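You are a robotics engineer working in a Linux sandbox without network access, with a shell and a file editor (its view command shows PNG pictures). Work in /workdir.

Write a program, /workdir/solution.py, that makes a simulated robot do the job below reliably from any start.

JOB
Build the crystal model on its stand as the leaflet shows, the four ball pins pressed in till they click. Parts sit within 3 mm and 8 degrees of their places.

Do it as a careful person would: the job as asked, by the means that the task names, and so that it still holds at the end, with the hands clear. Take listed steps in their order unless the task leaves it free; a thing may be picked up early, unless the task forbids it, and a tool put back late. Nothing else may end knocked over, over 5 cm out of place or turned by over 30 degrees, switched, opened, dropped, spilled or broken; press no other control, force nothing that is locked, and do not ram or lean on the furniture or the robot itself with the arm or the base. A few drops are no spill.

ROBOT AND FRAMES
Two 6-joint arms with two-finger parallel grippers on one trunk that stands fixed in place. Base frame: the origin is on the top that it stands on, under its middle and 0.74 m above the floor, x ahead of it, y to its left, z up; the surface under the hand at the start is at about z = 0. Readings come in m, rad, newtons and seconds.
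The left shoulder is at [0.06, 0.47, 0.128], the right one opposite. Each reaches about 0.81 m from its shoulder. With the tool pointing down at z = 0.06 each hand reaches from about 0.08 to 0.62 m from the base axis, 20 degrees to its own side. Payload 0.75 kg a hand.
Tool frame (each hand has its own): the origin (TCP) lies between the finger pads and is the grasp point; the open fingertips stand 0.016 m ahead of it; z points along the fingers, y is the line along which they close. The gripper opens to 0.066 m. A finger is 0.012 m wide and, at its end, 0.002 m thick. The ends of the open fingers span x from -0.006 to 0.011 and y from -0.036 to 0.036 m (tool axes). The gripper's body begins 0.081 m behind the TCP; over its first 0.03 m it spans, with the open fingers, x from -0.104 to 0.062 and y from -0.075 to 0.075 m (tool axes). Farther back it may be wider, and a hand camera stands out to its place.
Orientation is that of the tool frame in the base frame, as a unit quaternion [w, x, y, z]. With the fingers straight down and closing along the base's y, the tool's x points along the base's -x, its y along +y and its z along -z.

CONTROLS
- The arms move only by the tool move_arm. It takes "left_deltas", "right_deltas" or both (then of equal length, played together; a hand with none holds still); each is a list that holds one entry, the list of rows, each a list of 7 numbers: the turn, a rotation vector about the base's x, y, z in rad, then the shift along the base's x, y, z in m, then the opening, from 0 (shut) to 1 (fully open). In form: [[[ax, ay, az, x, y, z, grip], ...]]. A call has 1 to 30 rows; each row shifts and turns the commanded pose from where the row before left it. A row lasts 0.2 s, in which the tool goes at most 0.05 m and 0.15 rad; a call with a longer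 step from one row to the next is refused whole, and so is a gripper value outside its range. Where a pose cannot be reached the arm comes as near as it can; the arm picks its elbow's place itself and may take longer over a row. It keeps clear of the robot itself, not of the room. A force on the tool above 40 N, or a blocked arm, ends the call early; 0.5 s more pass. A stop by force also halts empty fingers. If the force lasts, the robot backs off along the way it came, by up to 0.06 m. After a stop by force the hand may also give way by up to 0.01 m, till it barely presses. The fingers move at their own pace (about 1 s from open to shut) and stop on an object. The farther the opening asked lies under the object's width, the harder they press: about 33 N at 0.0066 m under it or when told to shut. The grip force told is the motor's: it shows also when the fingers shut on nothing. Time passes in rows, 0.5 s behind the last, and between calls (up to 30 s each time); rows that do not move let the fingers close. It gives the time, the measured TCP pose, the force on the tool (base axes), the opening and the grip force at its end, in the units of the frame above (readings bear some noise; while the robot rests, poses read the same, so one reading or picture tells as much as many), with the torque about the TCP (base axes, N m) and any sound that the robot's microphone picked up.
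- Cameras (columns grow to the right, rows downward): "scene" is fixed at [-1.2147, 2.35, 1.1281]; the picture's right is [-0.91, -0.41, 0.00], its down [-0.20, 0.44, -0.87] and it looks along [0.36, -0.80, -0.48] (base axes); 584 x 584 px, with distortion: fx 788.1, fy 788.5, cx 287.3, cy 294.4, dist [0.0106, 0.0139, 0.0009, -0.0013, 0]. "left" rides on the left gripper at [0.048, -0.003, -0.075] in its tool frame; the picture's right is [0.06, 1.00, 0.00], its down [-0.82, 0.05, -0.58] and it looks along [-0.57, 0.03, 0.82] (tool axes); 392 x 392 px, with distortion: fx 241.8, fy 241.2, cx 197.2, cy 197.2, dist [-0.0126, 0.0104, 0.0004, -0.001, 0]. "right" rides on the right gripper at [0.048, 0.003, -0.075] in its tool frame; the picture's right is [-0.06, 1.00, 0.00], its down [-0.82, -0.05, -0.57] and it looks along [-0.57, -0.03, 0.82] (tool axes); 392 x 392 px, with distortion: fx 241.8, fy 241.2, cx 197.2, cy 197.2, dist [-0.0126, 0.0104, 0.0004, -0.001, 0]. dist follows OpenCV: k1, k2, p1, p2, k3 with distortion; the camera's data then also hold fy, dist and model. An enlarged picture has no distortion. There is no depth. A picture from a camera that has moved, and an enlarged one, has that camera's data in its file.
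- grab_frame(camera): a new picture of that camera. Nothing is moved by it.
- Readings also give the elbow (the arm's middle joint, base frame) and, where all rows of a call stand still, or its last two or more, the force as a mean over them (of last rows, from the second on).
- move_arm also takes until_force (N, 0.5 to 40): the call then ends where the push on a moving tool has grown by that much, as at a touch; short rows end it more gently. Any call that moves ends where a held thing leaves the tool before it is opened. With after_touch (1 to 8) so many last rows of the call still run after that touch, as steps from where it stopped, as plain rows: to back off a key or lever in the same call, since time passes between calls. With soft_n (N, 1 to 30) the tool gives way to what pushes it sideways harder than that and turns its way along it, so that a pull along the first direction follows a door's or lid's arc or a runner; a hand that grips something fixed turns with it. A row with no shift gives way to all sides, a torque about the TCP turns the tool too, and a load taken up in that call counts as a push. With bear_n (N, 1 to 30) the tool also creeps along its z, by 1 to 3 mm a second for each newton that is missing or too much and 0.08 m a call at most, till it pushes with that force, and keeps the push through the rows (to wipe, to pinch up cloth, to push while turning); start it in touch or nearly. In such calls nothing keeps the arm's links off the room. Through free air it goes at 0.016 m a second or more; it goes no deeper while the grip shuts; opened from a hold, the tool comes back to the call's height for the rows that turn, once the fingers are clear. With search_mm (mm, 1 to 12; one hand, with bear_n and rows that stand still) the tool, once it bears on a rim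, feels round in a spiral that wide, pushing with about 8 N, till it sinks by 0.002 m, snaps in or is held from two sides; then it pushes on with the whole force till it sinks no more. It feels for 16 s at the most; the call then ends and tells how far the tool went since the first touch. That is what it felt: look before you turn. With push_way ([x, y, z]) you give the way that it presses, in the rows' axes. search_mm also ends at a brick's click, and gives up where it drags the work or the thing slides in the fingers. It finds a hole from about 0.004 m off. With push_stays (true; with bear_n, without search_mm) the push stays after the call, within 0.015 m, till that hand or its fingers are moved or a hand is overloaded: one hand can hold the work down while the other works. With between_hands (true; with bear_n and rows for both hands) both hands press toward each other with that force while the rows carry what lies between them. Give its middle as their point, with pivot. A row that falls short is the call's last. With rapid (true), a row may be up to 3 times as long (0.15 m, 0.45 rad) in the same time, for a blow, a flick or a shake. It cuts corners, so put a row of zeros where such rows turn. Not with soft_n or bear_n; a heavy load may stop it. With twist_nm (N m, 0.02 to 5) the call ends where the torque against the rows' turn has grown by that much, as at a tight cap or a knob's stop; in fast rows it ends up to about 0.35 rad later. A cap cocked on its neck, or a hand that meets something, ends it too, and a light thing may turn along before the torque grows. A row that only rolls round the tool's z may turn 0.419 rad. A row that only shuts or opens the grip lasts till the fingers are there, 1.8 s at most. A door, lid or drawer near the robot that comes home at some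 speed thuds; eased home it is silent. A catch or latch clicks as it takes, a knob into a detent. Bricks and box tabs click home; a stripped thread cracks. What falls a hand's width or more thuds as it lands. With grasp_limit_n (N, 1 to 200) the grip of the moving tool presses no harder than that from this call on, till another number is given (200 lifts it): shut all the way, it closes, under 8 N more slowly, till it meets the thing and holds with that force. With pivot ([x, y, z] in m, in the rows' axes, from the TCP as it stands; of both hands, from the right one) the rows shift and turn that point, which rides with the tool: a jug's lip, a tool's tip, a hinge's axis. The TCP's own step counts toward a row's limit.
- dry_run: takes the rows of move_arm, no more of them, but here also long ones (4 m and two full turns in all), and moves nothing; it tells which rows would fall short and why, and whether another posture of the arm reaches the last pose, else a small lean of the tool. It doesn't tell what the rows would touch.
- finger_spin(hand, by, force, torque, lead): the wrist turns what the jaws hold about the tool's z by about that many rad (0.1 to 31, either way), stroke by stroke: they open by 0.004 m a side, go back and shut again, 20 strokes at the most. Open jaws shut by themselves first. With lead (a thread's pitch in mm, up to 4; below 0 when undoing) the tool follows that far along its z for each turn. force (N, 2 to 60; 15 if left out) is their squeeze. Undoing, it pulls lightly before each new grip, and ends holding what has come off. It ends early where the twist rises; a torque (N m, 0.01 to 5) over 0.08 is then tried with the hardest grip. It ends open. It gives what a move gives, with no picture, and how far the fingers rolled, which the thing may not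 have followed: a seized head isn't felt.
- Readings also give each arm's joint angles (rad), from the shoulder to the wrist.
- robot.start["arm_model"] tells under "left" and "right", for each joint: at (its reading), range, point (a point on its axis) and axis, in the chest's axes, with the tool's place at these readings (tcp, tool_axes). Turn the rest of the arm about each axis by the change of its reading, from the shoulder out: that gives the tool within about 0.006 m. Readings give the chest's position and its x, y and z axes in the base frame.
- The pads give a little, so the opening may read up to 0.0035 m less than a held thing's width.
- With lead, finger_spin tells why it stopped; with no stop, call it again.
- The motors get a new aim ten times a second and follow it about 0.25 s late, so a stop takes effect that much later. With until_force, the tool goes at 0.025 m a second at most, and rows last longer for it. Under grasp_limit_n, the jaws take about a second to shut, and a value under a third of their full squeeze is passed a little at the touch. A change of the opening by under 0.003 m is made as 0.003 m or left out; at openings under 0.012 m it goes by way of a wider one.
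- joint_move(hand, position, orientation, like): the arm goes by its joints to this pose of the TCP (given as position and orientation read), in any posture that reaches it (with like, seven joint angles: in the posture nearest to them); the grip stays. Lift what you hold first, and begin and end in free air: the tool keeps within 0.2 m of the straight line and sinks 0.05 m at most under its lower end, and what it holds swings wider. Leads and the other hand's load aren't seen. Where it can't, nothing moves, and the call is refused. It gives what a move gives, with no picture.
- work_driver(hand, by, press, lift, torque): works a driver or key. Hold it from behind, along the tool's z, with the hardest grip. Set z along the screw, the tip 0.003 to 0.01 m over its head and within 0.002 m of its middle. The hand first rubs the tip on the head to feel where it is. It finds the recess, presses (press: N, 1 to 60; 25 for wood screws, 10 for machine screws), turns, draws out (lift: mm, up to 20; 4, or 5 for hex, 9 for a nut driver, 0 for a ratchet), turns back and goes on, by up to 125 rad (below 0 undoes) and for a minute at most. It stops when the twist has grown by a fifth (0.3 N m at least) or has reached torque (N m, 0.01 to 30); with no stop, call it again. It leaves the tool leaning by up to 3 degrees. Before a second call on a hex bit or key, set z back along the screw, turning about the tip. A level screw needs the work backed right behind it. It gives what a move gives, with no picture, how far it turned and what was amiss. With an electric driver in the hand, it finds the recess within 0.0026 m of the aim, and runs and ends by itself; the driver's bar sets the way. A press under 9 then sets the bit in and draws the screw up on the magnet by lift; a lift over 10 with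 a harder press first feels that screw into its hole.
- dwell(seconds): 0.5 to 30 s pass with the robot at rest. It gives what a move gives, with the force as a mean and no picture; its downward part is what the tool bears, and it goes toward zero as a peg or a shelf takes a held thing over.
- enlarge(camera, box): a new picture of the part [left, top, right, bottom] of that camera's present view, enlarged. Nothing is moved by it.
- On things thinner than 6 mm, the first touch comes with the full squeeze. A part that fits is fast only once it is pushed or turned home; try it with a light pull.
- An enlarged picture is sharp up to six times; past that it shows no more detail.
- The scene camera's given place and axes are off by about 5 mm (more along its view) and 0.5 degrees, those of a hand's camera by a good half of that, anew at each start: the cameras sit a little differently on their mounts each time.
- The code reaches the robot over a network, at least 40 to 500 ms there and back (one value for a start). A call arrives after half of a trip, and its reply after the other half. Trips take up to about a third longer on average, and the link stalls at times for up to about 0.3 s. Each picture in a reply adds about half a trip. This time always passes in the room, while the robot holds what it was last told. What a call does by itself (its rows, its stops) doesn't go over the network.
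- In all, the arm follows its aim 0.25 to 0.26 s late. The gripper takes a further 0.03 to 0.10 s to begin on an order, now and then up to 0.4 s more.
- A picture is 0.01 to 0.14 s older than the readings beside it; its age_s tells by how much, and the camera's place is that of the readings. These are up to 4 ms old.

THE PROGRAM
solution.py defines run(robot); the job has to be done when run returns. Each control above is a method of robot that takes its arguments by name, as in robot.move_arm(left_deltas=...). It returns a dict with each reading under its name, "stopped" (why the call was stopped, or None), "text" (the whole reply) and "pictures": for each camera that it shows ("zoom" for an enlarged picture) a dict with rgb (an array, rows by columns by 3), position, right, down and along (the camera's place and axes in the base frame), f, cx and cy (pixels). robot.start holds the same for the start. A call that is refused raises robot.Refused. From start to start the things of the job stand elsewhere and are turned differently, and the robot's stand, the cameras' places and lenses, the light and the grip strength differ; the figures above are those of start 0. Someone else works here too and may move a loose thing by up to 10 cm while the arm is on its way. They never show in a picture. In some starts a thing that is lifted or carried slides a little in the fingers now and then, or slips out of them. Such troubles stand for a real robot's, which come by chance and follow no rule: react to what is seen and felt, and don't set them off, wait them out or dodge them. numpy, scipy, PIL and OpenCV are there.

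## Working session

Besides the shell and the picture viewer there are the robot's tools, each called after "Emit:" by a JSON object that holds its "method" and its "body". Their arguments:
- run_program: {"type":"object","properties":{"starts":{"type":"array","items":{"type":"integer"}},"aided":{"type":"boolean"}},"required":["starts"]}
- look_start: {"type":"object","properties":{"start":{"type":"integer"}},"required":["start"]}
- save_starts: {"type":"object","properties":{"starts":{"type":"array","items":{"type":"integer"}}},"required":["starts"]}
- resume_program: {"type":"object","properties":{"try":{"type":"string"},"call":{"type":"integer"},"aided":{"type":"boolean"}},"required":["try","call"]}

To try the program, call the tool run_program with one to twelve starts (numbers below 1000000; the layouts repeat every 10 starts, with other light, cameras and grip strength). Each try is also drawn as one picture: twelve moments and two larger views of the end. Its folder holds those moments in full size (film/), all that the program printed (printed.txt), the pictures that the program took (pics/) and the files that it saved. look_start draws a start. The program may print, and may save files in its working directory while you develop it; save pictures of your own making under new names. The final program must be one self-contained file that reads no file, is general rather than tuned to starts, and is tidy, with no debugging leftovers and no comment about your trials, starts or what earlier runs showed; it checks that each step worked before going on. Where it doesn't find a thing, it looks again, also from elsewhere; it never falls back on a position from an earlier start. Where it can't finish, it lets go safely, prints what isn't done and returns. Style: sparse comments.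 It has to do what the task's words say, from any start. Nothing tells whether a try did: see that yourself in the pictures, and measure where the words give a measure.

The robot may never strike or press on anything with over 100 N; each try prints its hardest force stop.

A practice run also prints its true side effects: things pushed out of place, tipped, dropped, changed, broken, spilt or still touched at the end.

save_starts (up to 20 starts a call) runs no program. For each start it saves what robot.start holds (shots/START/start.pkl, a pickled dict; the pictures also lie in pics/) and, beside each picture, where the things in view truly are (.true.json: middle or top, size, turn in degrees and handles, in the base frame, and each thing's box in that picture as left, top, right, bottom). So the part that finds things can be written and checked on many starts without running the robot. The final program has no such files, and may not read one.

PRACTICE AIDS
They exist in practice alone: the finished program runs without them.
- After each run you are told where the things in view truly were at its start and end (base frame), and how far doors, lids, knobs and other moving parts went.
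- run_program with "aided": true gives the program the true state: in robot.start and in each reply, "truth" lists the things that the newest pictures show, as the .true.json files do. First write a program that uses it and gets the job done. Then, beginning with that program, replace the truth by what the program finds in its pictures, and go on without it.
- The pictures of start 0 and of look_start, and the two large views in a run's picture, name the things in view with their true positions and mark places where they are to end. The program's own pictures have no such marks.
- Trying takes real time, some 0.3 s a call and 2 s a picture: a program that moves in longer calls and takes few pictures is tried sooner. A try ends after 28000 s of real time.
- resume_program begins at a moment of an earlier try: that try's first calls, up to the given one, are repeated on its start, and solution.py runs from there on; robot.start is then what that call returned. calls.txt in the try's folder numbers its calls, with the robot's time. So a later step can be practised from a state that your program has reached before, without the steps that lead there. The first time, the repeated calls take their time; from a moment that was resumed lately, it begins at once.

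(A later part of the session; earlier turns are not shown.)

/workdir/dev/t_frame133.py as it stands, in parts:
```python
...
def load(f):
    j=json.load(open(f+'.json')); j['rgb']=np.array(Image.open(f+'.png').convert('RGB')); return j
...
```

```bash
cd /workdir; for s in 141 142 143 144 145 146 149; do echo "######## $s"; n=$(grep -n INJECTED runs/028_start$s/notes.txt | head -1 | cut -d: -f1); sed -n "$n,+55p" runs/028_start$s/notes.txt | cut -c1-230 | grep -v "red ball"; done | head -400
```

```text
######## 141
570 INJECTED tilt -0.25
578 entered [[-0.29 -0.3 -9.94] [-0.29 -0.09 -9.98] [-0.49 -0.09 -9.87] [-0.49 -0.3 -9.84]] [ 7.5 6.3 14.1]
579 down 0 [ 23.03 -12.1 -3.59 -0.27 -0.24 18.91] [ 8.4 5.1 28.5]
582 seated 0.267 135 [10.74 2.33 -2.22 0.19 -0.4 -0.1 ]
584 stand 0.586 198 {'brass': 11, 'wood': 26, 'red': 37, 'green': 24, 'light': 18} [ 4.1 3.74 0.01 -0.5 0.12 0.39]
585 seated 0.124 145 [-2.54 3.71 1.64 0.57 -0.82 -0.66]
587 stand 0.724 181 {'brass': 11, 'wood': 27, 'red': 50, 'green': 25, 'light': 18} [-3.46 4.57 -1.91 -0.05 -0.98 0.94]
588 seated 0.0909 110 [ 0.81 -18.81 4.58 0.01 1.12 0.01]
590 stand 0.656 212 {'brass': 6, 'wood': 31, 'red': 45, 'green': 32, 'light': 25} [ 0.1 0.71 -2.83 0.05 0.45 0.01]
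591 seated 0.106 170 [ 0.39 3.9 -10.91 0.27 0.89 0.12]
591 HALT a part has gone from its place
591 ==== white frame 1
597 stock {}
597 ==== white frame 1
601 inspect white frame [291.34 -38.31 142.74] [0.21 0.03 0.98] 0.89
601 plan right -1.56 -2.47 lean 8.08 [-0.34 0. -0.94] [-7.33 50. 9.29] 0.026 [ 0.29 -0.04 0.12] 0
604 last look 0.919 [-1.09 -2.72 -0.21 -0.13 0.12 -0.03]
607 gripped 7 [-0.05 -2.45 -1.82 0.5 0.14 0.55] [2.2 1.3 4.8]
608 ==== white frame 1
609 held fit 0.868 76 [0.87 0.86 0.64 0.61 0.56 0.13 0.34 0.08 0.86 0.62 0.36 0.4 0.44 0.37 0.3 0.34 0.35 0.41 0.41 0.46 0.59 0.53 0.52 0.61 0.64 0.86 0.57 0.62 0.53 0.46 0.47 0.45 0.39 0.39 0.36 0.32 0.38 0.38 0.34 0.3 0.3 ]
609 hold True [ 7.9 0.25 -0.95 0.41 0. 0.83]
611 held fit 0.893 75 [0.89 0.89 0.66 0.61 0.57 0.14 0.28 0.1 0.63 0.62 0.43 0.38 0.41 0.39 0.37 0.4 0.38 0.34 0.36 0.48 0.41 0.43 0.46 0.64 0.65 0.89 0.55 0.6 0.54 0.5 0.48 0.46 0.39 0.4 0.37 0.34 0.39 0.36 0.32 0.3 0.31]
611 hold True [-1.26 -0.18 -1.47 0.14 0.11 -0.02]
612 hover stand 0.821 95 {'brass': 6, 'wood': 15, 'red': 40, 'green': 3, 'light': 14} [-1.54 -0.33 2.89 -0.22 -0.02 0.12]
615 held fit 0.867 75 [0.87 0.87 0.7 0.61 0.53 0.18 0.36 0.12 0.6 0.59 0.52 0.46 0.48 0.41 0.42 0.38 0.34 0.4 0.39 0.52 0.47 0.51 0.55 0.69 0.68 0.87 0.58 0.62 0.57 0.52 0.47 0.43 0.42 0.34 0.34 0.32 0.38 0.38 0.32 0.33 0.31]
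615 hold True [-0.57 -1.88 0.54 0.35 0.21 0.07]
617 held fit 0.697 76 [0.7 0.68 0.68 0.61 0.49 0.19 0.23 0.1 0.59 0.58 0.46 0.46 0.46 0.44 0.44 0.42 0.36 0.43 0.46 0.44 0.49 0.51 0.49 0.64 0.58 0.68 0.56 0.61 0.54 0.5 0.49 0.51 0.38 0.32 0.33 0.34 0.3 0.33 0.31 0.32 0.27]
617 hold True [-2.27 -1.97 -1.37 -0.11 -0.14 -0.37]
617 entered [[ 0.9 -0.2 -10.58] [ 0.9 -0.28 -11.18] [ 0.98 -0.28 -11.36] [ 0.98 -0.2 -10.76]] [1. 2.2 4. ]
618 down 0 [ 3.37 -4.44 -2.04 -0.07 -0.64 1.43] [2.5 1.6 6. ]
621 seated 0.773 119 [-2.06 -0.09 -2.69 0.04 -0.3 0.52]
621 ==== green bead 4
626 inspect green bead [405.7 211.23 24.7 ] [ 0. -0. 1.] 0.602
626 bore [ 0.01 -0.01 1. ] 0.634 0.934
626 plan left 0.00449 0.000491 lean 0.626 [ 0. 0. -1.] [3. 0. 7.] 0.052 [0.23 0. 0.14] 0
629 last look 0.953 [ 0. 0. -0. -0.14 -0.95 -0.06]
632 gripped 31.3 [ 0.52 5.92 0.35 -1.23 1.13 -2.63] [-0.9 0.2 1.9]
633 ==== green bead 4
634 held axis 0.974 0.566
634 hold True [-31.76 20.54 -0.09 0.87 -0.01 -3.55]
637 held axis 0.939 0.466
637 hold True [90.86 -7.79 -1.37 -0.07 -0.08 -4.7 ]
637 HALT the green bead has turned in the fingers
637 ==== green bead 4
638 held axis 0.97 0.43
638 hold True [ 7.42 1.95 0.04 -0.01 0.02 0.02]
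640 held axis 0.97 0.588
640 hold True [-7.42 -2.01 -0.05 0.21 0.01 -0.25]
641 hover stand 0.746 134 {'brass': 11, 'wood': 23, 'red': 42, 'green': 18, 'light': 6} [ 0.27 -0.4 -3.65 0.5 0.4 0.27]
646 held axis 0.97 0.594
646 hold True [-7.43 -1.94 -0.04 -0.1 0.29 0.06]
648 held axis 0.886 0.575
648 hold True [10.29 4.57 0.15 0.19 -0.23 -0.28]
648 entered [[ -0.06 0.05 -12.54]] [ 0.7 -3.9 5.1]
649 down 0 [ 1.29 -0.56 -2.65 0.22 0.07 1.22] [ 5.7 -18. 2.8]
652 seated 0.922 64 [-0. 0. 0. -0.48 -0.46 -0.45]
######## 142
649 INJECTED tilt -0.241
657 entered [[-0.5 0.11 -6.34] [-0.5 0.07 -6.34] [-0.45 0.07 -6.04] [-0.45 0.11 -6.04]] [12.1 17.3 6.3]
658 down 0 [21.31 -8.78 -2.47 0.07 -0.25 21.52] [ 8.6 8.7 26.1]
661 seated 0.288 132 [ 4.03 -7.14 -3.2 0.61 -0.5 0.91]
663 stand 0.619 223 {'brass': 15, 'wood': 35, 'red': 55, 'green': 20, 'light': 13} [ 5.73 -0.73 -5.39 0.03 0.01 0.16]
664 seated 0.092 163 [22.16 2.98 -6.81 0.25 -0.19 0.44]
666 stand 0.764 195 {'brass': 8, 'wood': 14, 'red': 57, 'green': 35, 'light': 35} [ 1.37 -0.64 3.23 -0.29 0.15 -0.2 ]
667 seated 0.108 195 [ 7.16 -15.09 4.1 0.02 0.61 -0.77]
669 stand 0.673 220 {'brass': 8, 'wood': 31, 'red': 48, 'green': 34, 'light': 27} [ 0.7 1.41 -0.41 0.38 0.34 -0.23]
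670 seated 0.0811 185 [-2.55 6.3 -7.25 0.59 0.26 -0.26]
670 HALT a part has gone from its place
670 ==== white frame 1
676 stock {}
676 ==== white frame 1
680 inspect white frame [285.28 26.82 141.45] [0.21 0.04 0.98] 0.875
680 plan left -1.55 -2.47 lean 7.97 [-0.35 0. -0.94] [ -7.3 -50. 9.37] 0.026 [0.28 0.03 0.12] 0
684 last look 0.911 [ 0.45 -0.39 0.36 0.09 -0.64 0.77]
687 gripped 6.7 [ 2.51 -1.84 -1.23 -0.21 0.24 -2.13] [ 1.9 -5.5 8.7]
688 ==== white frame 1
689 held fit 0.792 72 [0.72 0.79 0.64 0.5 0.28 0.25 0.21 0.06 0.51 0.51 0.29 0.2 0.36 0.31 0.14 0.4 0.33 0.33 0.35 0.33 0.34 0.41 0.48 0.63 0.62 0.79 0.45 0.52 0.49 0.45 0.36 0.39 0.39 0.43 0.37 0.35 0.35 0.36 0.29 0.31 0.36]
689 hold True [-1.73 11.64 1.53 -0.17 -0.23 -2.38]
691 held fit 0.703 74 [0.7 0.7 0.47 0.48 0.21 0.19 0.12 0.08 0.5 0.49 0.33 0.3 0.31 0.33 0.29 0.29 0.28 0.22 0.3 0.3 0.39 0.38 0.47 0.43 0.48 0.7 0.42 0.48 0.44 0.4 0.35 0.35 0.37 0.34 0.33 0.35 0.36 0.41 0.31 0.28 0.29]
691 hold True [-4.62 2.21 1.23 0.02 0.24 0.23]
692 hover stand 0.757 74 {'brass': 7, 'wood': 11, 'red': 27, 'green': 4, 'light': 7} [ 0.86 -0.22 0.94 0.02 -1.2 -0.02]
694 held fit 0.753 73 [0.75 0.75 0.54 0.51 0.31 0.12 0.13 0.07 0.51 0.49 0.35 0.4 0.33 0.39 0.34 0.3 0.33 0.33 0.3 0.34 0.38 0.46 0.45 0.53 0.53 0.75 0.45 0.5 0.45 0.4 0.38 0.39 0.38 0.38 0.39 0.39 0.38 0.39 0.32 0.29 0.39]
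694 hold True [-1.27 0.37 2.47 0.16 -0.07 0. ]
696 held fit 0.639 72 [0.61 0.64 0.43 0.49 0.35 0.11 0.15 0.18 0.49 0.49 0.32 0.15 0.31 0.33 0.3 0.19 0.31 0.27 0.32 0.28 0.36 0.34 0.41 0.41 0.5 0.64 0.47 0.48 0.42 0.37 0.36 0.3 0.35 0.33 0.33 0.32 0.35 0.37 0.29 0.25 0.32]
696 hold True [ 8.9 -6.1 2.03 0.12 0.04 -0.39]
696 entered [[ 0.07 0.8 -11.55] [ 0.08 0.77 -12.37] [ 0.1 0.77 -11.84] [ 0.1 0.8 -11.02]] [ 2.4 -2.9 4.3]
697 down 0 [-2.53 1.41 4.32 0.51 0.54 0.68] [ 2.8 -3.5 4.5]
700 seated 0.833 66 [-0.89 -0.02 3.64 0.49 0.2 0.38]
700 ==== green bead 4
704 inspect green bead [507.86 327.52 17.74] [ 0. -0. 1.] 0.945
704 bore [ 0.46 -0.47 0.76] 0.166 0.593
706 inspect green bead [507.9 327.62 18.22] [ 0. -0. 1.] 0.927
706 bore [ 0.98 -0.02 0.18] 0.276 -0.516
708 inspect green bead [507.92 327.67 18.39] [ 0. -0. 1.] 0.902
708 bore [ 0.98 -0.01 0.19] 0.317 -0.505
710 inspect green bead [507.9 327.67 18.36] [ 0. -0. 1.] 0.794
710 bore [ 0.98 -0.01 0.19] 0.275 -0.544
712 inspect green bead [507.84 327.77 18.44] [ 0. -0. 1.] 0.779
712 bore [ 0.98 -0.01 0.2 ] 0.352 -0.676
712 plan left 1.58 0.595 lean 9.75 [ 1. -0. -0.05] [3. 0. 7.] 0.052 [0.13 0.14 0.02] 0
716 last look 0.943 [ 0. -0. -0. -0.21 -0.09 -1.09]
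719 gripped 32.1 [-3.28 5.06 1.97 -0.66 -0.11 -1.42] [ 4.6 -2.5 5.2]
721 held axis 0.939 0.265
721 hold False [ 0. 0. 0. 1.32 0.19 -0.5 ]
723 held axis 1 0.219
723 hold False [ 0. 0. 0. -0.47 0.02 0.45]
725 put down [0.13 0.14 0.02] [ 2.17 -1.19 -1.81 0.83 0.07 -0.12] [ 1.8 -2.7 7.2]
727 ==== green bead 4
731 inspect green bead [128.55 132.95 17.41] [ 0.56 0.83 -0. ] 0.911
731 bore [0.56 0.79 0.25] 0.207 0.482
733 inspect green bead [128.63 132.98 17.72] [ 0.56 0.83 -0. ] 0.83
733 bore [0.56 0.79 0.24] 0.25 0.516
735 inspect green bead [128.85 132.87 17.65] [ 0.56 0.83 -0. ] 0.771
######## 143
626 INJECTED tilt -0.211
634 entered [[ 0.71 0.27 -9.19] [ 0.71 0.04 -9.5 ] [ 0.94 0.04 -9.41] [ 0.93 0.27 -9.1 ]] [-0.6 10.5 14.4]
635 down 0 [ 26.98 -12.62 4.09 -0.38 0.07 20.97] [-4. 1.4 21.4]
638 seated 0.234 145 [-11.16 17.55 -4.67 0.03 -0.86 0.73]
641 stand 0.726 135 {'brass': 5, 'wood': 10, 'red': 38, 'green': 21, 'light': 24} [ 4.75 -1.41 6.53 0.57 0.66 0.13]
642 seated 0.115 183 [ 5.79 -5.54 4.82 -0.32 -0.6 0.98]
644 stand 0.682 217 {'brass': 9, 'wood': 33, 'red': 42, 'green': 27, 'light': 37} [-3.99 6.81 -5.46 -0.85 -0.23 0.12]
645 seated 0.116 198 [ 7.74 20.2 13.43 -0.2 -0.13 0.62]
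647 stand 0.721 165 {'brass': 11, 'wood': 32, 'red': 34, 'green': 29, 'light': 13} [-4.28 -4.83 -0.9 0.92 -0.71 0.57]
648 seated 0.141 135 [-14.02 -17.05 -6.58 -0.25 0.31 0.37]
648 HALT a part has gone from its place
648 ==== white frame 1
654 stock {}
654 ==== white frame 1
658 inspect white frame [304.02 20.13 142.17] [-0.17 0.16 0.97] 0.904
658 plan right -1.55 -2.5 lean 0.0657 [-0.23 -0. -0.97] [ -7.71 -50. 8.02] 0.026 [0.31 0.02 0.12] 0
661 last look 0.929 [-0.81 -0.09 -0.24 -0.18 -0.26 -0.25]
664 gripped 6.7 [ 2.78 -2.05 -1.25 -0.12 0.47 -1.3 ] [1.6 6.8 6.6]
665 ==== white frame 1
666 held fit 0.905 74 [0.89 0.89 0.64 0.64 0.37 0.53 0.48 0.04 0.91 0.6 0.35 0.4 0.41 0.43 0.21 0.34 0.35 0.34 0.34 0.4 0.49 0.51 0.58 0.64 0.67 0.89 0.62 0.64 0.55 0.5 0.41 0.38 0.41 0.37 0.38 0.36 0.34 0.35 0.32 0.32 0.25]
666 hold True [-6. 4.99 1.87 0.6 -0.13 -0.79]
668 held fit 0.904 73 [0.9 0.89 0.68 0.62 0.43 0.47 0.56 0.09 0.62 0.63 0.34 0.36 0.41 0.43 0.34 0.35 0.35 0.35 0.41 0.48 0.58 0.53 0.61 0.71 0.68 0.89 0.62 0.6 0.56 0.46 0.45 0.37 0.38 0.37 0.39 0.37 0.34 0.37 0.39 0.37 0.37]
668 hold True [ 1.14 -1.44 -3.55 -0.41 0.43 -0.25]
669 hover stand 0.864 103 {'brass': 7, 'wood': 27, 'green': 13, 'red': 36, 'light': 6} [-0.59 0.32 -0.59 -1.01 0.51 0.16]
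671 held fit 0.893 75 [0.89 0.89 0.63 0.59 0.43 0.41 0.39 0.08 0.58 0.55 0.3 0.37 0.38 0.41 0.41 0.34 0.36 0.34 0.26 0.54 0.48 0.57 0.59 0.63 0.72 0.89 0.66 0.59 0.51 0.49 0.51 0.39 0.38 0.4 0.36 0.33 0.36 0.38 0.36 0.32 0.3 ]
671 hold True [-1.02 -0.04 0.75 0.21 -0.32 -0.04]
673 held fit 0.743 74 [0.73 0.73 0.58 0.57 0.49 0.37 0.45 0.06 0.74 0.56 0.4 0.33 0.39 0.37 0.37 0.37 0.35 0.38 0.47 0.48 0.49 0.52 0.55 0.58 0.61 0.73 0.54 0.55 0.49 0.39 0.37 0.32 0.33 0.33 0.31 0.3 0.3 0.31 0.3 0.26 0.28]
673 hold True [-1.41 -1.61 -2.16 -0.24 0.14 0.38]
673 entered [[ -0.17 0.17 -11.22] [ -0.17 0.06 -10.76] [ -0.05 0.06 -10.67] [ -0.05 0.17 -11.14]] [1.2 3.7 4.6]
674 down 0 [ 2.61 3.92 -0.16 0.22 0.26 2.11] [1. 2.4 4.1]
677 seated 0.81 121 [-3.21 -1.22 -2.48 0.47 0.28 0.71]
677 ==== green bead 4
682 inspect green bead [253.79 379.38 24.66] [ 0. -0. 1.] 0.578
682 bore [-0. -0. 1.] 0.64 0.965
682 plan left 0.00784 0.00636 lean 0.174 [ 0. 0. -1.] [3. 0. 7.] 0.052 [0.3 0.09 0.14] 0
685 last look 0.953 [-0. 0. -0. 1.37 -0.45 -0.16]
688 gripped 31.9 [ 1.03 2.12 0.17 -0.45 0.02 -1.22] [0.3 0.2 4.3]
689 ==== green bead 4
690 held axis 0.975 0.532
690 hold True [15.53 1.05 0.03 -0.71 0.54 -1.54]
693 held axis 0.925 0.585
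693 hold True [ 2.92 2.37 0.04 -0.01 -0.07 -0.73]
694 hover stand 0.776 116 {'brass': 10, 'wood': 19, 'red': 39, 'green': 16, 'light': 6} [ 0.59 0.7 -5.13 0.34 -0.25 0.35]
700 held axis 0.949 0.577
700 hold True [-6.63 -5.2 -0.09 0.15 -0.32 0.01]
702 held axis 0.974 0.554
702 hold True [-15.48 -1.65 -0.08 -0.02 0.09 -0.16]
702 entered [[ 0.31 -0.37 -9.3 ]] [ 2. -1.8 4.9]
703 down 0 [-6.16 -0.35 1.17 -0.45 0.52 3.03] [ 1.4 -3.2 5.8]
706 seated 0.906 64 [-0. -0. 0. -0.25 0.19 -0.13]
706 ==== green bead 3
710 inspect green bead [461.64 378.4 24.12] [-0. -0. 1.] 0.586
710 bore [-0. 0.01 1. ] 0.649 0.946
710 plan left 0.00504 0.000141 lean 0.05 [ 0.01 0. -1. ] [3. 0. 7.] 0.052 [0.23 0.02 0.14] 0
713 last look 0.906 [0. 0. 0. 0.52 0.09 0.3 ]
716 gripped 31.8 [-3.14 1.61 4.96 -0.32 0.53 -0.41] [ 1.5 -0.9 4.8]
######## 144
649 INJECTED tilt -0.306
657 entered [[ 0.08 -1.13 -10.59] [ 0.08 -1.57 -9.93] [ 0.52 -1.57 -9.9 ] [ 0.51 -1.13 -10.56]] [10.6 27.2 8.7]
658 down 0 [ 37.3 -18.7 1.89 -1.03 0.84 26.24] [ 6.4 17.8 18.4]
660 HALT the right arm fell short
660 ==== white frame 1
662 stand 0.706 119 {'brass': 11, 'wood': 15, 'red': 49, 'green': 8, 'light': 1} [-4.07 -0.2 1.87 -0.25 -1.03 0.6 ]
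663 seated 0.0552 145 [-10.75 3.04 7.73 0.14 0.05 -0.35]
665 stand 0.673 162 {'brass': 10, 'wood': 27, 'red': 42, 'green': 19, 'light': 11} [ 4.38 2.48 -0.29 0.29 0.46 -0.69]
666 seated 0.176 159 [-24.1 10.92 -14.13 0.57 0.76 0.04]
668 stand 0.618 207 {'brass': 7, 'wood': 29, 'red': 50, 'green': 32, 'light': 10} [-7.14 0.71 -1.83 -0.52 -0.35 0.14]
669 seated 0.0889 180 [-16.72 -18.12 -0.49 -0.06 -0.26 -0.3 ]
671 stand 0.665 158 {'brass': 9, 'wood': 22, 'green': 31, 'red': 36, 'light': 7} [ 2.99 0.98 2.67 -0.19 0.85 0.64]
672 seated 0.0909 165 [-12.03 -14.29 11.97 -0.6 0.41 -0.05]
672 HALT a part has gone from its place
672 ==== white frame 1
678 stock {}
678 ==== white frame 1
682 inspect white frame [359.07 51.55 140.7 ] [-0.13 0.21 0.97] 0.849
682 plan left -1.4 -2.31 lean 20.1 [-0.24 -0. -0.97] [-7.67 50. 8.17] 0.026 [0.36 0.05 0.12] 0
686 last look 0.726 [-2.99 -0.41 0.17 -0.31 0.28 0.39]
689 gripped 6.7 [-4.85 -2.6 3.67 0.9 -0.01 -0.98] [0.1 0.1 1.8]
690 ==== white frame 1
691 held fit 0.892 65 [0.89 0.87 0.7 0.6 0.43 0.45 0.44 0.1 0.58 0.62 0.31 0.35 0.28 0.33 0.34 0.34 0.39 0.37 0.41 0.35 0.56 0.5 0.69 0.71 0.71 0.87 0.59 0.58 0.48 0.46 0.36 0.38 0.35 0.37 0.37 0.34 0.31 0.3 0.31 0.31 0.3 ]
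691 hold True [ 7.85 1.04 -4.21 -0.3 -0.21 -0.68]
693 held fit 0.846 65 [0.85 0.83 0.66 0.58 0.37 0.12 0.35 0.1 0.59 0.56 0.39 0.41 0.27 0.4 0.38 0.37 0.35 0.35 0.4 0.55 0.47 0.46 0.54 0.58 0.67 0.83 0.55 0.55 0.53 0.49 0.43 0.46 0.46 0.44 0.48 0.43 0.43 0.4 0.38 0.35 0.39]
693 hold True [ 1.27 2.31 -1.4 0.04 -0.09 -0.12]
694 hover stand 0.833 102 {'brass': 5, 'wood': 26, 'green': 10, 'red': 38, 'light': 6} [ 0.8 -0.27 5.37 -0.02 -0.08 -0.34]
700 held fit 0.868 68 [0.87 0.87 0.61 0.54 0.46 0.46 0.34 0.11 0.53 0.49 0.42 0.41 0.31 0.43 0.4 0.4 0.4 0.4 0.49 0.52 0.49 0.44 0.53 0.59 0.67 0.87 0.52 0.54 0.41 0.52 0.43 0.45 0.42 0.45 0.44 0.38 0.42 0.4 0.37 0.33 0.33]
700 hold True [-0.39 0.6 -0.49 -0.09 0.09 0.09]
702 held fit 0.738 65 [0.74 0.74 0.54 0.38 0.38 0.32 0.38 0.09 0.52 0.52 0.29 0.24 0.2 0.34 0.37 0.33 0.33 0.36 0.39 0.47 0.43 0.39 0.45 0.54 0.56 0.74 0.54 0.55 0.45 0.42 0.38 0.39 0.37 0.37 0.39 0.33 0.36 0.34 0.29 0.28 0.26]
702 hold True [ 1.82 -6.57 1.18 -0.17 0.13 0.05]
702 entered [[ 0.31 -0.49 -10.71] [ 0.32 -0.09 -9.72] [ -0.08 -0.09 -9.84] [ -0.09 -0.49 -10.84]] [ 0.6 -2.8 4.2]
703 down 0 [-1. 0.23 -1.23 0.15 0.24 2.27] [ 0.7 -1.7 4.6]
706 seated 0.701 117 [-1.75 -3.57 -0.67 -0.06 0.47 -0.5 ]
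706 ==== green bead 4
710 inspect green bead [109.28 225.89 15.56] [ 0. -0. 1.] 0.961
710 bore [-0. -0. 1.] 0.676 0.953
710 plan left 0.00765 0.00303 lean 0.201 [ 0. -0. -1.] [ 3. -0. 7.] 0.052 [0.29 0.07 0.14] 0
713 last look 1 [-0. -0. -0. 0.55 -0.65 0.33]
716 gripped 31.6 [ 3.3 -0.31 -1.68 -0.56 0.4 -0.89] [0.3 0.4 6. ]
717 ==== green bead 4
718 held axis 0.921 0.577
718 hold True [ 7.87 3. 0.01 -0.47 -0.33 -0.78]
720 held axis 0.974 0.59
720 hold True [-0.6 3.71 0.03 0.13 -0.05 -0.19]
721 hover stand 0.807 135 {'brass': 9, 'wood': 20, 'red': 54, 'green': 20, 'light': 6} [ 0.57 -0.28 -4.56 -0.28 0.34 -0.89]
< truncated lines 219-245 >
....0432 [-0.25 -0. -0.97] [-7.66 50. 8.23] 0.026 [0.31 0.04 0.12] 0
706 last look 0.896 [ 0.36 -3.44 0.19 0.41 -0.13 0.42]
709 gripped 6.8 [ 4.95 1.69 -0.94 -0.68 0.74 0.22] [ 5.9 -8. 6.8]
710 ==== white frame 1
711 held fit 0.506 83 [0.32 0.3 0.25 0.25 0.25 0.14 0.24 0.07 0.29 0.51 0.24 0.25 0.26 0.22 0.24 0.29 0.31 0.36 0.37 0.29 0.35 0.29 0.32 0.3 0.46 0.51 0.36 0.38 0.38 0.27 0.29 0.29 0.32 0.31 0.32 0.27 0.18 0.15 0.14 0.17 0.15]
711 hold False [0. 0. 0. 0. 0. 0.]
712 held fit 0.347 75 [0.35 0.28 0.23 0.11 0.22 0.13 0.16 0.04 0.29 0.34 0.32 0.3 0.32 0.32 0.33 0.26 0.32 0.26 0.31 0.29 0.26 0.21 0.16 0.25 0.29 0.34 0.37 0.33 0.3 0.3 0.31 0.27 0.26 0.31 0.34 0.29 0.28 0.23 0.23 0.25 0.23]
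712 hold False [0. 0. 0. 0. 0. 0.]
715 stand 0.152 112 {'brass': 2, 'wood': 3, 'red': 2, 'green': 1, 'light': 9} [ 1.32 -1.1 182.05 -7.22 -8.61 -0.96]
716 CALL ['stopped in row 10 (left hand): the force on the tool passed its limit at 40 N (the readings are from after the stop); the commanded pose is now the measured one']
716 HALT the left arm's move ended early: stopped in row 10 (left hand): the force on the tool passed its limit at 40 N (the readings are from after the stop); the commanded pose is now the measured one
716 ==== white frame 1
717 held fit 0.357 56 [0.23 0.34 0.2 0.23 0.2 0.14 0.15 0.14 0.28 0.22 0.22 0.12 0.25 0.25 0.28 0.31 0.35 0.35 0.36 0.3 0.24 0.19 0.2 0.28 0.19 0.34 0.25 0.23 0.24 0.24 0.22 0.21 0.16 0.18 0.16 0.13 0.16 0.14 0.13 0.15 0.1 ]
717 hold False [0. 0. 0. 0. 0. 0.]
718 held fit 0.333 72 [0.23 0.33 0.17 0.08 0.23 0.11 0.11 0.09 0.27 0.27 0.28 0.26 0.25 0.27 0.27 0.33 0.31 0.31 0.32 0.25 0.23 0.17 0.19 0.27 0.22 0.33 0.26 0.26 0.22 0.23 0.18 0.16 0.18 0.16 0.18 0.12 0.13 0.13 0.14 0.14 0.12]
718 hold False [0. 0. 0. 0. 0. 0.]
721 stand 0.774 133 {'brass': 13, 'wood': 22, 'green': 22, 'red': 21, 'light': 25} [ -1.93 -0.34 -488.9 -6.87 -3.03 0.42]
722 held fit 0.853 75 [0.55 0.85 0.85 0.47 0.58 0.08 0.52 0.11 0.52 0.55 0.36 0.43 0.38 0.37 0.35 0.33 0.43 0.38 0.44 0.39 0.43 0.45 0.52 0.61 0.63 0.85 0.83 0.55 0.44 0.39 0.38 0.33 0.34 0.32 0.26 0.24 0.23 0.29 0.24 0.28 0.24]
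722 hold True [ 75.72 -32.91 -13.05 1.38 -0.03 2.04]
724 held fit 0.867 75 [0.44 0.58 0.59 0.87 0.33 0.54 0.35 0.11 0.84 0.84 0.14 0.17 0.2 0.37 0.41 0.37 0.39 0.4 0.38 0.31 0.45 0.43 0.5 0.58 0.83 0.87 0.57 0.55 0.48 0.43 0.4 0.36 0.33 0.35 0.32 0.33 0.3 0.3 0.23 0.24 0.24]
724 hold True [-62.46 77.49 9.89 -0.05 0.02 0.44]
725 hover stand 0.66 100 {'brass': 6, 'wood': 23, 'red': 23, 'green': 7, 'light': 7} [-0.32 0.77 5.81 -0.15 0. 0.34]
729 held fit 0.915 71 [0.92 0.9 0.6 0.62 0.52 0.43 0.46 0.09 0.57 0.62 0.21 0.19 0.21 0.38 0.41 0.4 0.37 0.32 0.32 0.43 0.54 0.5 0.56 0.62 0.71 0.9 0.59 0.64 0.55 0.46 0.42 0.39 0.36 0.38 0.38 0.37 0.32 0.34 0.24 0.27 0.25]
729 hold True [-0.08 2.23 0.06 -0.31 0.19 0.08]
731 held fit 0.75 72 [0.54 0.76 0.56 0.53 0.31 0.34 0.31 0.08 0.75 0.48 0.33 0.31 0.32 0.23 0.2 0.36 0.22 0.39 0.44 0.4 0.41 0.45 0.51 0.53 0.69 0.76 0.57 0.53 0.45 0.43 0.35 0.35 0.33 0.33 0.33 0.32 0.32 0.27 0.23 0.2 0.17]
731 hold True [-46.89 -2.6 21.31 -0.64 -0.27 -2.84]
731 entered [[ 0.74 -0.05 -8.66] [ 0.75 0.23 -7.69] [ 0.52 0.36 -2.45] [ 0.52 0.09 -3.43]] [ 1.2 -1.5 3.4]
733 held fit 0.597 72 [0.59 0.6 0.59 0.55 0.38 0.3 0.31 0.08 0.54 0.54 0.35 0.33 0.34 0.22 0.22 0.27 0.39 0.34 0.35 0.3 0.32 0.42 0.45 0.58 0.55 0.6 0.5 0.51 0.47 0.42 0.37 0.37 0.32 0.3 0.31 0.32 0.29 0.26 0.22 0.18 0.14]
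733 hold True [ 5.31 -0.08 -7.07 0.23 0.04 0.16]
733 entered [[ 0.57 0.54 -16.15] [ 0.57 0.46 -15.39] [ 0.65 0.46 -15.78] [ 0.65 0.54 -16.54]] [ 0.6 -2.6 5.7]
734 down 0 [-7.3 -4.3 -1.47 -0.15 0.64 3.24] [ 0.2 -1.7 3.3]
737 seated 0.612 98 [-1.37 -1.9 -1.54 0.19 0.48 0.27]
737 ==== green bead 4
741 inspect green bead [ 88.81 239.02 16.54] [-0. -0. 1.] 0.977
741 bore [-0. -0. 1.] 0.643 0.954
741 plan left 0.0078 0.00654 lean 0.213 [-0. -0. -1.] [3. 0. 7.] 0.052 [0.24 0.06 0.14] 0
744 last look 0.953 [ 0. -0. 0. -0.25 0.08 -0.08]
747 gripped 31.9 [ 0.86 0.02 2.54 -0.67 1.08 -1.51] [-1.1 0.3 4.9]
748 ==== green bead 4
749 held axis 0.923 0.495
749 hold True [ 6.51 8.06 -0. -1.76 -0.14 -0.7 ]
######## 146
607 INJECTED tilt -0.305
615 entered [[ -1.71 -0.79 -10.48] [ -1.71 -0.5 -10.72] [ -2.01 -0.49 -10.06] [ -2.01 -0.78 -9.82]] [ 5.1 10.1 9.1]
616 down 0 [ 29.51 -27.87 -2.02 1.77 -0.95 20.78] [ 1.7 9.2 30.7]
617 CALL ["right hand out of reach, approached as far as the arm can: row 1 (row 1: the arm can't take that pose from this posture; short by 0.0 m and 0.07 rad)"]
617 HALT a place is out of the right arm's reach
617 ==== white frame 1
646 stock {}
674 stock {'green bead': 1}
680 stock {'green bead': 1}
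680 ==== white frame 1
684 inspect white frame [245.06 -89.56 140.61] [-0.15 0.2 0.97] 0.808
684 plan right -1.61 -2.5 lean 0.107 [-0.25 -0. -0.97] [ -7.65 -50. 8.25] 0.026 [ 0.25 -0.09 0.12] 0
687 last look 0.931 [-1.7 1.06 -1.37 -0.55 0.4 0.68]
690 gripped 6.7 [ 3.79 0.56 0.45 0.03 -0.72 -0.12] [0.8 3.3 9.1]
691 ==== white frame 1
692 held fit 0.383 60 [0.23 0.28 0.34 0.25 0.27 0.11 0.25 0.05 0.36 0.33 0.31 0.36 0.28 0.3 0.29 0.32 0.38 0.34 0.31 0.32 0.3 0.33 0.32 0.36 0.36 0.33 0.32 0.26 0.26 0.24 0.21 0.24 0.22 0.22 0.25 0.19 0.19 0.16 0.17 0.18 0.15]
692 hold False [0. 0. 0. 0. 0. 0.]
693 held fit 0.431 65 [0.21 0.25 0.4 0.1 0.22 0.1 0.33 0.12 0.39 0.4 0.32 0.3 0.34 0.31 0.3 0.29 0.33 0.42 0.43 0.32 0.33 0.38 0.33 0.36 0.36 0.39 0.37 0.33 0.32 0.27 0.25 0.27 0.26 0.25 0.29 0.25 0.24 0.23 0.22 0.23 0.24]
693 hold False [0. 0. 0. 0. 0. 0.]
696 stand 0.17 141 {'brass': 0, 'wood': 5, 'red': 10, 'green': 2, 'light': 7} [ -6.98 3.66 -482.61 34.98 16.86 3.68]
699 stand 0.186 129 {'brass': 0, 'wood': 3, 'red': 5, 'green': 1, 'light': 15} [ 3.87 6.07 -802.8 14.82 108.08 1.49]
700 CALL ['stopped in row 14 (right hand): the force on the tool passed its limit at 40 N (the readings are from after the stop); the commanded pose is now the measured one']
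700 HALT the right arm's move ended early: stopped in row 14 (right hand): the force on the tool passed its limit at 40 N (the readings are from after the stop); the commanded pose is now the measured one
700 ==== white frame 1
701 held fit 0.434 76 [0.18 0.28 0.21 0.22 0.24 0.15 0.25 0.15 0.28 0.34 0.3 0.31 0.3 0.3 0.3 0.27 0.32 0.28 0.43 0.36 0.38 0.33 0.38 0.36 0.35 0.34 0.32 0.28 0.24 0.28 0.29 0.29 0.26 0.33 0.3 0.21 0.22 0.22 0.21 0.23 0.17]
701 hold False [0. 0. 0. 0. 0. 0.]
702 held fit 0.519 52 [0.15 0.3 0.37 0.11 0.26 0.15 0.27 0.06 0.38 0.32 0.4 0.42 0.52 0.5 0.42 0.47 0.36 0.37 0.3 0.3 0.36 0.39 0.32 0.39 0.32 0.37 0.34 0.28 0.29 0.29 0.32 0.35 0.3 0.23 0.25 0.22 0.25 0.2 0.18 0.19 0.14]
702 hold False [0. 0. 0. 0. 0. 0.]
703 CALL ['stopped in row 5 (right hand): the force on the tool passed its limit at 40 N (the readings are from after the stop); the commanded pose is now the measured one']
703 HALT the right arm's move ended early: stopped in row 5 (right hand): the force on the tool passed its limit at 40 N (the readings are from after the stop); the commanded pose is now the measured one
703 ==== white frame 1
704 held fit 0.895 86 [0.22 0.46 0.9 0.3 0.9 0.11 0.7 0.13 0.44 0.45 0.66 0.66 0.68 0.66 0.49 0.53 0.52 0.52 0.56 0.57 0.51 0.66 0.68 0.69 0.63 0.9 0.84 0.48 0.46 0.34 0.3 0.29 0.3 0.31 0.28 0.25 0.25 0.28 0.22 0.22 0.2 ]
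704 hold True [ -56.89 -172.35 32.96 0.47 -0.5 0.92]
706 held fit 0.9 90 [0.79 0.9 0.65 0.46 0.51 0.39 0.55 0.17 0.9 0.48 0.48 0.5 0.57 0.48 0.46 0.42 0.37 0.47 0.53 0.5 0.51 0.57 0.65 0.66 0.66 0.9 0.87 0.53 0.5 0.39 0.35 0.36 0.32 0.29 0.26 0.23 0.23 0.19 0.22 0.19 0.21]
706 hold True [-22.3 19.95 -21.95 -0.91 0.71 1.29]
707 hover stand 0.0885 113 {'brass': 2, 'wood': 0, 'red': 1, 'green': 0, 'light': 7} [0.03 0.06 1.3 0.88 1.41 0.02]
710 held fit 0.876 89 [0.87 0.88 0.48 0.47 0.62 0.33 0.39 0.09 0.8 0.52 0.4 0.48 0.57 0.53 0.47 0.44 0.39 0.49 0.52 0.53 0.49 0.63 0.63 0.61 0.6 0.88 0.81 0.52 0.5 0.39 0.37 0.33 0.28 0.31 0.25 0.24 0.23 0.19 0.22 0.22 0.22]
710 hold True [ 1.13 -1.31 -2.04 -0.2 -0.44 -0.31]
712 held fit 0.875 88 [0.88 0.88 0.62 0.45 0.63 0.46 0.39 0.22 0.88 0.55 0.7 0.72 0.64 0.57 0.52 0.52 0.54 0.55 0.56 0.53 0.49 0.63 0.65 0.66 0.6 0.88 0.85 0.53 0.55 0.38 0.38 0.33 0.32 0.31 0.3 0.23 0.24 0.27 0.22 0.21 0.2 ]
712 hold True [ 5.77 0.03 -1.22 0.02 0.12 -0.49]
712 entered [[ 0.94 -0.2 -11.33] [ 0.95 0.13 -12.14] [ 0.62 0.13 -12.42] [ 0.62 -0.2 -11.61]] [0.6 4.5 5.2]
713 down 0 [-3.85 -4.97 0.68 0. -0.59 1.31] [0.4 3.5 6.1]
716 seated 0.0915 142 [-14.17 8.62 -12.97 0.96 0.12 0.83]
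719 stand 0.713 178 {'brass': 13, 'wood': 21, 'red': 32, 'green': 25, 'light': 36} [ -1.28 -1.1 -499.16 56.39 50.6 0.2 ]
720 seated 0.188 133 [ 5.72 25.14 -4.44 0.28 1.57 -0.52]
722 stand 0.66 153 {'brass': 3, 'wood': 1, 'red': 35, 'green': 26, 'light': 36} [-5.17 3.54 2.09 0. -0.39 -0.48]
723 seated 0.154 104 [-4.54 -6.35 12.76 -0.23 -0.71 -1.7 ]
725 stand 0.756 160 {'brass': 8, 'wood': 5, 'red': 48, 'green': 34, 'light': 26} [ 0.55 1.01 -1.28 0.39 0.63 0.76]
726 seated 0.125 136 [-4.7 -6.26 0.61 -0.28 -0.31 1.08]
726 HALT a part has gone from its place
726 ==== white frame 1
732 stock {'green bead': 1}
732 ==== white frame 1
736 inspect white frame [233.94 -72.84 28.47] [0. 0. 1.] 0.907
736 plan left -1.33 -2.45 lean 9.67 [-0.17 0. -0.99] [-7.85 50. 7.34] 0.026 [ 0.3 -0.04 0.12] 0
741 last look 0.983 [-1.42 -1.74 0.27 0.1 0.27 0.06]
######## 149
681 INJECTED tilt 0.282
688 entered [[ 1.01 -0.42 -11.43] [ 1.01 -0.54 -11.51] [ 1.13 -0.54 -11.26] [ 1.13 -0.42 -11.18]] [0.9 2. 7. ]
689 down 0 [ 12.92 -18.96 1.35 2.01 0.06 16.01] [-0.3 3. 20.7]
692 seated 0.354 82 [ 7.81 21.6 22.42 1.43 -0.08 2.24]
694 stand 0.726 168 {'brass': 13, 'wood': 42, 'red': 47, 'green': 11, 'light': 9} [ 0.99 -0.62 12.7 0.91 -0.27 -0.55]
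695 seated 0.259 58 [-1.15 -9.97 22.24 -1.07 -2.18 0.2 ]
697 stand 0.693 202 {'brass': 16, 'wood': 25, 'red': 59, 'green': 18, 'light': 22} [-0.58 -0.32 -0.29 -0.43 -0.09 -0.16]
698 seated 0.147 163 [-8.19 -2.32 6.95 2.15 -0.53 -0.38]
700 stand 0.588 194 {'brass': 15, 'wood': 16, 'green': 32, 'red': 37, 'light': 14} [ 1.42 0.18 -1.71 0.75 1.16 0.19]
701 seated 0.0984 193 [-0.93 2.09 -2.64 -0.63 0.51 0.7 ]
701 HALT a part has gone from its place
701 ==== white frame 1
707 stock {}
707 ==== white frame 1
711 inspect white frame [309.31 45.47 140.94] [-0.24 -0.08 0.97] 0.885
711 plan left -1.61 -2.5 lean 0.0743 [-0.25 -0. -0.97] [-7.64 50. 8.27] 0.026 [0.31 0.05 0.12] 0
715 last look 0.889 [ 0.92 2.28 0.27 -0.13 -0.48 0.3 ]
718 gripped 7 [ 7.06 3.17 1.63 -0.53 0.01 -1.87] [-2.5 3. -0.6]
719 ==== white frame 1
720 held fit 0.348 66 [0.26 0.38 0.29 0.32 0.26 0.17 0.22 0.15 0.3 0.28 0.38 0.38 0.33 0.32 0.3 0.22 0.14 0.16 0.14 0.14 0.24 0.23 0.35 0.3 0.34 0.32 0.35 0.28 0.25 0.23 0.22 0.23 0.21 0.22 0.22 0.18 0.21 0.16 0.14 0.12 0.1 ]
720 hold False [0. 0. 0. 0. 0. 0.]
721 held fit 0.386 44 [0.25 0.35 0.19 0.16 0.16 0.13 0.16 0.03 0.36 0.23 0.3 0.32 0.33 0.39 0.3 0.34 0.27 0.26 0.23 0.27 0.21 0.24 0.19 0.3 0.23 0.35 0.32 0.31 0.26 0.22 0.22 0.23 0.22 0.18 0.17 0.18 0.16 0.15 0.15 0.12 0.09]
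721 hold False [0. 0. 0. 0. 0. 0.]
724 stand 0.177 96 {'brass': 0, 'wood': 4, 'red': 5, 'green': 0, 'light': 8} [-12.92 -5.58 355.88 10.15 -12.64 -1.98]
725 HALT the left arm fell short
725 ==== white frame 1
726 held fit 0.247 77 [0.19 0.25 0.27 0.23 0.19 0.13 0.14 0.1 0.21 0.17 0.12 0.14 0.22 0.17 0.18 0.19 0.25 0.17 0.19 0.2 0.19 0.19 0.21 0.21 0.22 0.25 0.2 0.2 0.15 0.2 0.15 0.16 0.16 0.18 0.16 0.17 0.18 0.12 0.16 0.15 0.16]
726 hold False [0. 0. 0. 0. 0. 0.]
727 held fit 0.306 62 [0.15 0.14 0.18 0.08 0.16 0.15 0.13 0.05 0.18 0.16 0.2 0.23 0.22 0.23 0.2 0.21 0.26 0.19 0.23 0.22 0.28 0.31 0.29 0.22 0.22 0.15 0.21 0.21 0.16 0.13 0.13 0.09 0.11 0.02 0.04 0.05 0.07 0.07 0.05 0.04 0.03]
727 hold False [0. 0. 0. 0. 0. 0.]
730 stand 0.177 96 {'brass': 0, 'wood': 0, 'red': 4, 'green': 1, 'light': 12} [ 7.41 -0.29 498.62 33.81 84.65 2.95]
731 CALL ['stopped in row 15 (left hand): the force on the tool passed its limit at 40 N (the readings are from after the stop); the commanded pose is now the measured one']
731 HALT the left arm's move ended early: stopped in row 15 (left hand): the force on the tool passed its limit at 40 N (the readings are from after the stop); the commanded pose is now the measured one
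731 ==== white frame 1
732 held fit 0.356 73 [0.24 0.31 0.25 0.29 0.14 0.16 0.16 0.13 0.36 0.33 0.09 0.17 0.11 0.2 0.22 0.25 0.25 0.28 0.24 0.18 0.19 0.21 0.22 0.26 0.25 0.33 0.25 0.21 0.22 0.21 0.2 0.18 0.18 0.15 0.18 0.15 0.14 0.15 0.17 0.18 0.09]
732 hold False [0. 0. 0. 0. 0. 0.]
733 held fit 0.306 72 [0.22 0.31 0.17 0.15 0.2 0.13 0.15 0.11 0.34 0.35 0.15 0.17 0.17 0.26 0.29 0.22 0.27 0.26 0.17 0.21 0.23 0.27 0.24 0.29 0.31 0.35 0.27 0.23 0.22 0.19 0.21 0.19 0.18 0.16 0.15 0.13 0.16 0.2 0.18 0.13 0.12]
733 hold False [0. 0. 0. 0. 0. 0.]
736 stand 0.167 90 {'brass': 2, 'wood': 4, 'red': 4, 'green': 0, 'light': 5} [ -3.6 -5.21 -197.97 100.69 15.99 0.75]
737 CALL ['stopped in row 7 (left hand): the force on the tool passed its limit at 40 N (the readings are from after the stop); the commanded pose is now the measured one']
737 HALT the left arm's move ended early: stopped in row 7 (left hand): the force on the tool passed its limit at 40 N (the readings are from after the stop); the commanded pose is now the measured one
737 ==== white frame 1
738 held fit 0.278 72 [0.22 0.18 0.24 0.24 0.24 0.13 0.24 0.11 0.28 0.18 0.16 0.14 0.16 0.16 0.24 0.22 0.24 0.19 0.15 0.18 0.22 0.22 0.22 0.19 0.22 0.24 0.21 0.19 0.17 0.16 0.19 0.18 0.27 0.21 0.14 0.16 0.16 0.19 0.2 0.16 0.2 ]
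738 hold False [0. 0. 0. 0. 0. 0.]
739 held fit 0.208 72 [0.21 0.23 0.29 0.13 0.14 0.25 0.13 0.09 0.25 0.24 0.19 0.19 0.19 0.18 0.2 0.16 0.18 0.17 0.19 0.21 0.14 0.18 0.2 0.15 0.17 0.29 0.23 0.17 0.21 0.23 0.17 0.31 0.21 0.12 0.16 0.13 0.14 0.14 0.13 0.13 0.13]
739 hold False [0. 0. 0. 0. 0. 0.]
742 stand 0.138 109 {'brass': 0, 'wood': 5, 'red': 7, 'green': 0, 'light': 3} [ 1.22 -9.49 470.74 7.4 5.55 -0.27]
743 HALT the left arm fell short
743 ==== white frame 1
744 held fit 0.217 69 [0.1 0.16 0.21 0.24 0.08 0.22 0.12 0.25 0.22 0.17 0.08 0.08 0.09 0.11 0.12 0.1 0.1 0.12 0.13 0.14 0.17 0.17 0.26 0.18 0.21 0.22 0.17 0.15 0.16 0.09 0.11 0.08 0.13 0.15 0.1 0.15 0.12 0.08 0.09 0.06 0.05]
744 hold False [0. 0. 0. 0. 0. 0.]
745 held fit 0.264 72 [0.1 0.18 0.14 0.23 0.16 0.19 0.08 0.1 0.14 0.17 0.2 0.15 0.26 0.14 0.23 0.14 0.16 0.21 0.21 0.19 0.17 0.24 0.26 0.24 0.24 0.23 0.21 0.15 0.16 0.13 0.15 0.13 0.12 0.17 0.15 0.17 0.08 0.12 0.11 0.09 0.09]
745 hold False [0. 0. 0. 0. 0. 0.]
746 CALL ['stopped in row 6 (left hand): the force on the tool passed its limit at 40 N (the readings are from after the stop); the commanded pose is now the measured one']
746 HALT the left arm's move ended early: stopped in row 6 (left hand): the force on the tool passed its limit at 40 N (the readings are from after the stop); the commanded pose is now the measured one
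746 ==== white frame 1
```

```bash
cd /workdir; ls runs/028_start149 runs/028_start149/pics | head -20; ls runs | tail -30; cat dev/mont.py; sed -n '705,730p' runs/028_start149/calls.txt | cut -c1-200; df -h /workdir | tail -1
```

```text
runs/028_start149:
calls.txt
film
film.png
log.pkl
notes.txt
pics
printed.txt
solution.py

runs/028_start149/pics:
000_left.json
000_left.png
000_right.json
000_right.png
000_scene.json
000_scene.png
005_zoom.json
005_zoom.png
008_zoom.json
024_start122
024_start123
024_start124
024_start125
024_start126
024_start127
024_start128
024_start129
025_start126
026_start126
027_start130
027_start131
027_start132
027_start133
027_start134
027_start135
027_start136
027_start137
027_start138
027_start139
028_start140
028_start141
028_start142
028_start143
028_start144
028_start145
028_start146
028_start147
028_start148
028_start149
import sys
from PIL import Image, ImageDraw
def mont(files,out,cols=3,size=None):
    ims=[Image.open(f).convert('RGB') for f in files]
    if size: ims=[i.resize((size,int(size*i.height/i.width)),Image.LANCZOS) for i in ims]
    w=max(i.width for i in ims);h=max(i.height for i in ims)
    rows=(len(ims)+cols-1)//cols
    o=Image.new('RGB',(w*cols,h*rows))
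    for k,i in enumerate(ims):
        ImageDraw.Draw(i).text((2,2),files[k].split('/')[-1][:-4],fill=(255,255,0))
        o.paste(i,(k%cols*w,k//cols*h))
    o.save(out)
if __name__=='__main__':
    mont(sys.argv[4:],sys.argv[1],int(sys.argv[2]),int(sys.argv[3]) or None)
705 1429.9 s enlarge
706 1434.5 s move_arm
707 1434.8 s enlarge
708 1443.4 s move_arm
709 1443.7 s enlarge
710 1446.9 s move_arm
711 1447.2 s enlarge
712 1453.3 s move_arm
713 1454.7 s move_arm
714 1460.7 s move_arm
715 1460.9 s enlarge
716 1463.5 s move_arm
717 1465.9 s move_arm
718 1467.5 s move_arm
719 1470.1 s move_arm
720 1470.4 s enlarge
721 1473.1 s enlarge
722 1477.8 s move_arm
723 1478.1 s enlarge
724 1478.7 s enlarge
725 1484.0 s move_arm
726 1484.3 s enlarge
727 1487.0 s enlarge
728 1491.5 s move_arm
729 1491.8 s enlarge
730 1492.4 s enlarge
/dev/vda        252G  3.2G   78G   4% /
```

```bash
cd /workdir; P=runs/028_start149/pics; Q=runs/028_start146/pics; R=runs/028_start145/pics; python3 dev/mont.py v/hang1.png 4 392 $P/709_zoom.png $P/711_zoom.png $P/715_zoom.png $P/720_zoom.png $Q/682_zoom.png $Q/684_zoom.png $Q/687_zoom.png $Q/692_zoom.png $R/700_zoom.png $R/702_zoom.png $R/706_zoom.png $R/711_zoom.png || ls $R | tail -200 | head -80
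python3 - <<'E'
import pickle,numpy as np
np.set_printoptions(precision=4,suppress=True,linewidth=200)
for s,c in ((141,607),(142,687),(143,664),(144,689),(145,709),(146,690),(149,718)):
    log,_,_=pickle.load(open(f'runs/028_start{s}/log.pkl','rb'))
    side=[k for k in log[c][1]][0].split('_')[0]
    print(s,side)
    for k in (c-1,c,c+1):
        r=log[k][2]; print('  ',k,log[k][0],r[side+'_position'],r[side+'_force'],r[side+'_torque'],r[side+'_finger_gap'])
E
```

```text
631_zoom.json
631_zoom.png
632_zoom.json
632_zoom.png
634_zoom.json
634_zoom.png
635_zoom.json
635_zoom.png
637_zoom.json
637_zoom.png
638_zoom.json
638_zoom.png
642_zoom.json
642_zoom.png
644_zoom.json
644_zoom.png
648_zoom.json
648_zoom.png
650_zoom.json
650_zoom.png
651_zoom.json
651_zoom.png
653_zoom.json
653_zoom.png
655_zoom.json
655_zoom.png
660_zoom.json
660_zoom.png
665_zoom.json
665_zoom.png
667_zoom.json
667_zoom.png
668_zoom.json
668_zoom.png
674_zoom.json
674_zoom.png
676_zoom.json
676_zoom.png
680_zoom.json
680_zoom.png
682_zoom.json
682_zoom.png
684_zoom.json
684_zoom.png
689_zoom.json
689_zoom.png
694_zoom.json
694_zoom.png
696_zoom.json
696_zoom.png
698_zoom.json
698_zoom.png
704_zoom.json
704_zoom.png
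706_zoom.json
706_zoom.png
708_zoom.json
708_zoom.png
712_zoom.json
712_zoom.png
715_zoom.json
715_zoom.png
717_zoom.json
717_zoom.png
720_zoom.json
720_zoom.png
726_zoom.json
726_zoom.png
728_zoom.json
728_zoom.png
729_zoom.json
729_zoom.png
741_zoom.json
741_zoom.png
743_zoom.json
743_zoom.png
744_zoom.json
744_zoom.png
746_zoom.json
746_zoom.png
141 right
   606 move_arm [0.2992, -0.0978, 0.1519] [1.0, 2.7, 5.3] [-0.27, 0.1, -0.06] 0.0259
   607 move_arm [0.2994, -0.0978, 0.1517] [2.2, 1.3, 4.8] [0.01, 0.09, 0.0] 0.007
   608 move_arm [0.2987, -0.0968, 0.1919] [-0.3, -1.8, -8.2] [0.19, -0.18, 0.01] 0.007
142 left
   686 move_arm [0.2738, 0.074, 0.1505] [1.0, -3.6, 5.1] [0.19, 0.18, 0.05] 0.0256
   687 move_arm [0.2736, 0.0742, 0.1483] [1.9, -5.5, 8.7] [0.1, 0.14, 0.04] 0.0067
   688 move_arm [0.2744, 0.074, 0.1871] [-0.9, 0.3, -7.1] [-0.15, -0.18, -0.02] 0.0067
143 right
   663 move_arm [0.2684, -0.0246, 0.1479] [0.2, 1.1, 3.2] [-0.28, 0.13, -0.04] 0.026
   664 move_arm [0.2684, -0.024, 0.146] [1.6, 6.8, 6.6] [-0.43, 0.06, -0.03] 0.0067
   665 move_arm [0.2681, -0.024, 0.1873] [-8.0, -17.3, -7.8] [0.27, -0.19, -0.03] 0.0067
144 left
   688 move_arm [0.3379, 0.1169, 0.1258] [2.0, -0.7, 4.5] [0.2, 0.15, -0.11] 0.0261
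   689 move_arm [0.3386, 0.1158, 0.1248] [0.1, 0.1, 1.8] [-0.3, -0.15, -0.01] 0.0067
   690 move_arm [0.3398, 0.1147, 0.1672] [-0.8, -1.2, -6.9] [-0.21, -0.14, 0.06] 0.0067
145 left
   708 move_arm [0.3543, 0.0824, 0.151] [5.1, -6.0, 3.9] [0.28, 0.2, 0.0] 0.026
   709 move_arm [0.354, 0.0828, 0.1492] [5.9, -8.0, 6.8] [0.19, 0.23, -0.01] 0.0068
   710 move_arm [0.3547, 0.0837, 0.176] [-13.2, 15.8, -18.4] [-0.02, -0.51, -0.01] 0.0077
146 right
   689 move_arm [0.1973, -0.1221, 0.1496] [0.3, 3.0, 5.4] [-0.35, 0.1, 0.0] 0.0259
   690 move_arm [0.1977, -0.1223, 0.1485] [0.8, 3.3, 9.1] [-0.43, 0.09, -0.02] 0.0067
   691 move_arm [0.1967, -0.1235, 0.1759] [-0.4, -2.5, -21.3] [0.15, -0.02, 0.03] 0.0073
149 left
   717 move_arm [0.3133, 0.0884, 0.1518] [0.5, -2.6, 5.1] [0.13, 0.19, 0.0] 0.0257
   718 move_arm [0.313, 0.0883, 0.149] [-2.5, 3.0, -0.6] [0.22, 0.15, -0.02] 0.007
   719 move_arm [0.312, 0.0895, 0.1824] [-5.5, 7.3, -19.0] [-0.06, -0.13, 0.04] 0.0078Traceback (most recent call last):
  File "/workdir/dev/mont.py", line 14, in <module>
    mont(sys.argv[4:],sys.argv[1],int(sys.argv[2]),int(sys.argv[3]) or None)
    ~~~~^^^^^^^^^^^^^^^^^^^^^^^^^^^^^^^^^^^^^^^^^^^^^^^^^^^^^^^^^^^^^^^^^^^^
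  File "/workdir/dev/mont.py", line 4, in mont
    ims=[Image.open(f).convert('RGB') for f in files]
         ~~~~~~~~~~^^^
    fp = builtins.open(filename, "rb")
FileNotFoundError: [Errno 2] No such file or directory: 'runs/028_start149/pics/709_zoom.png'
```

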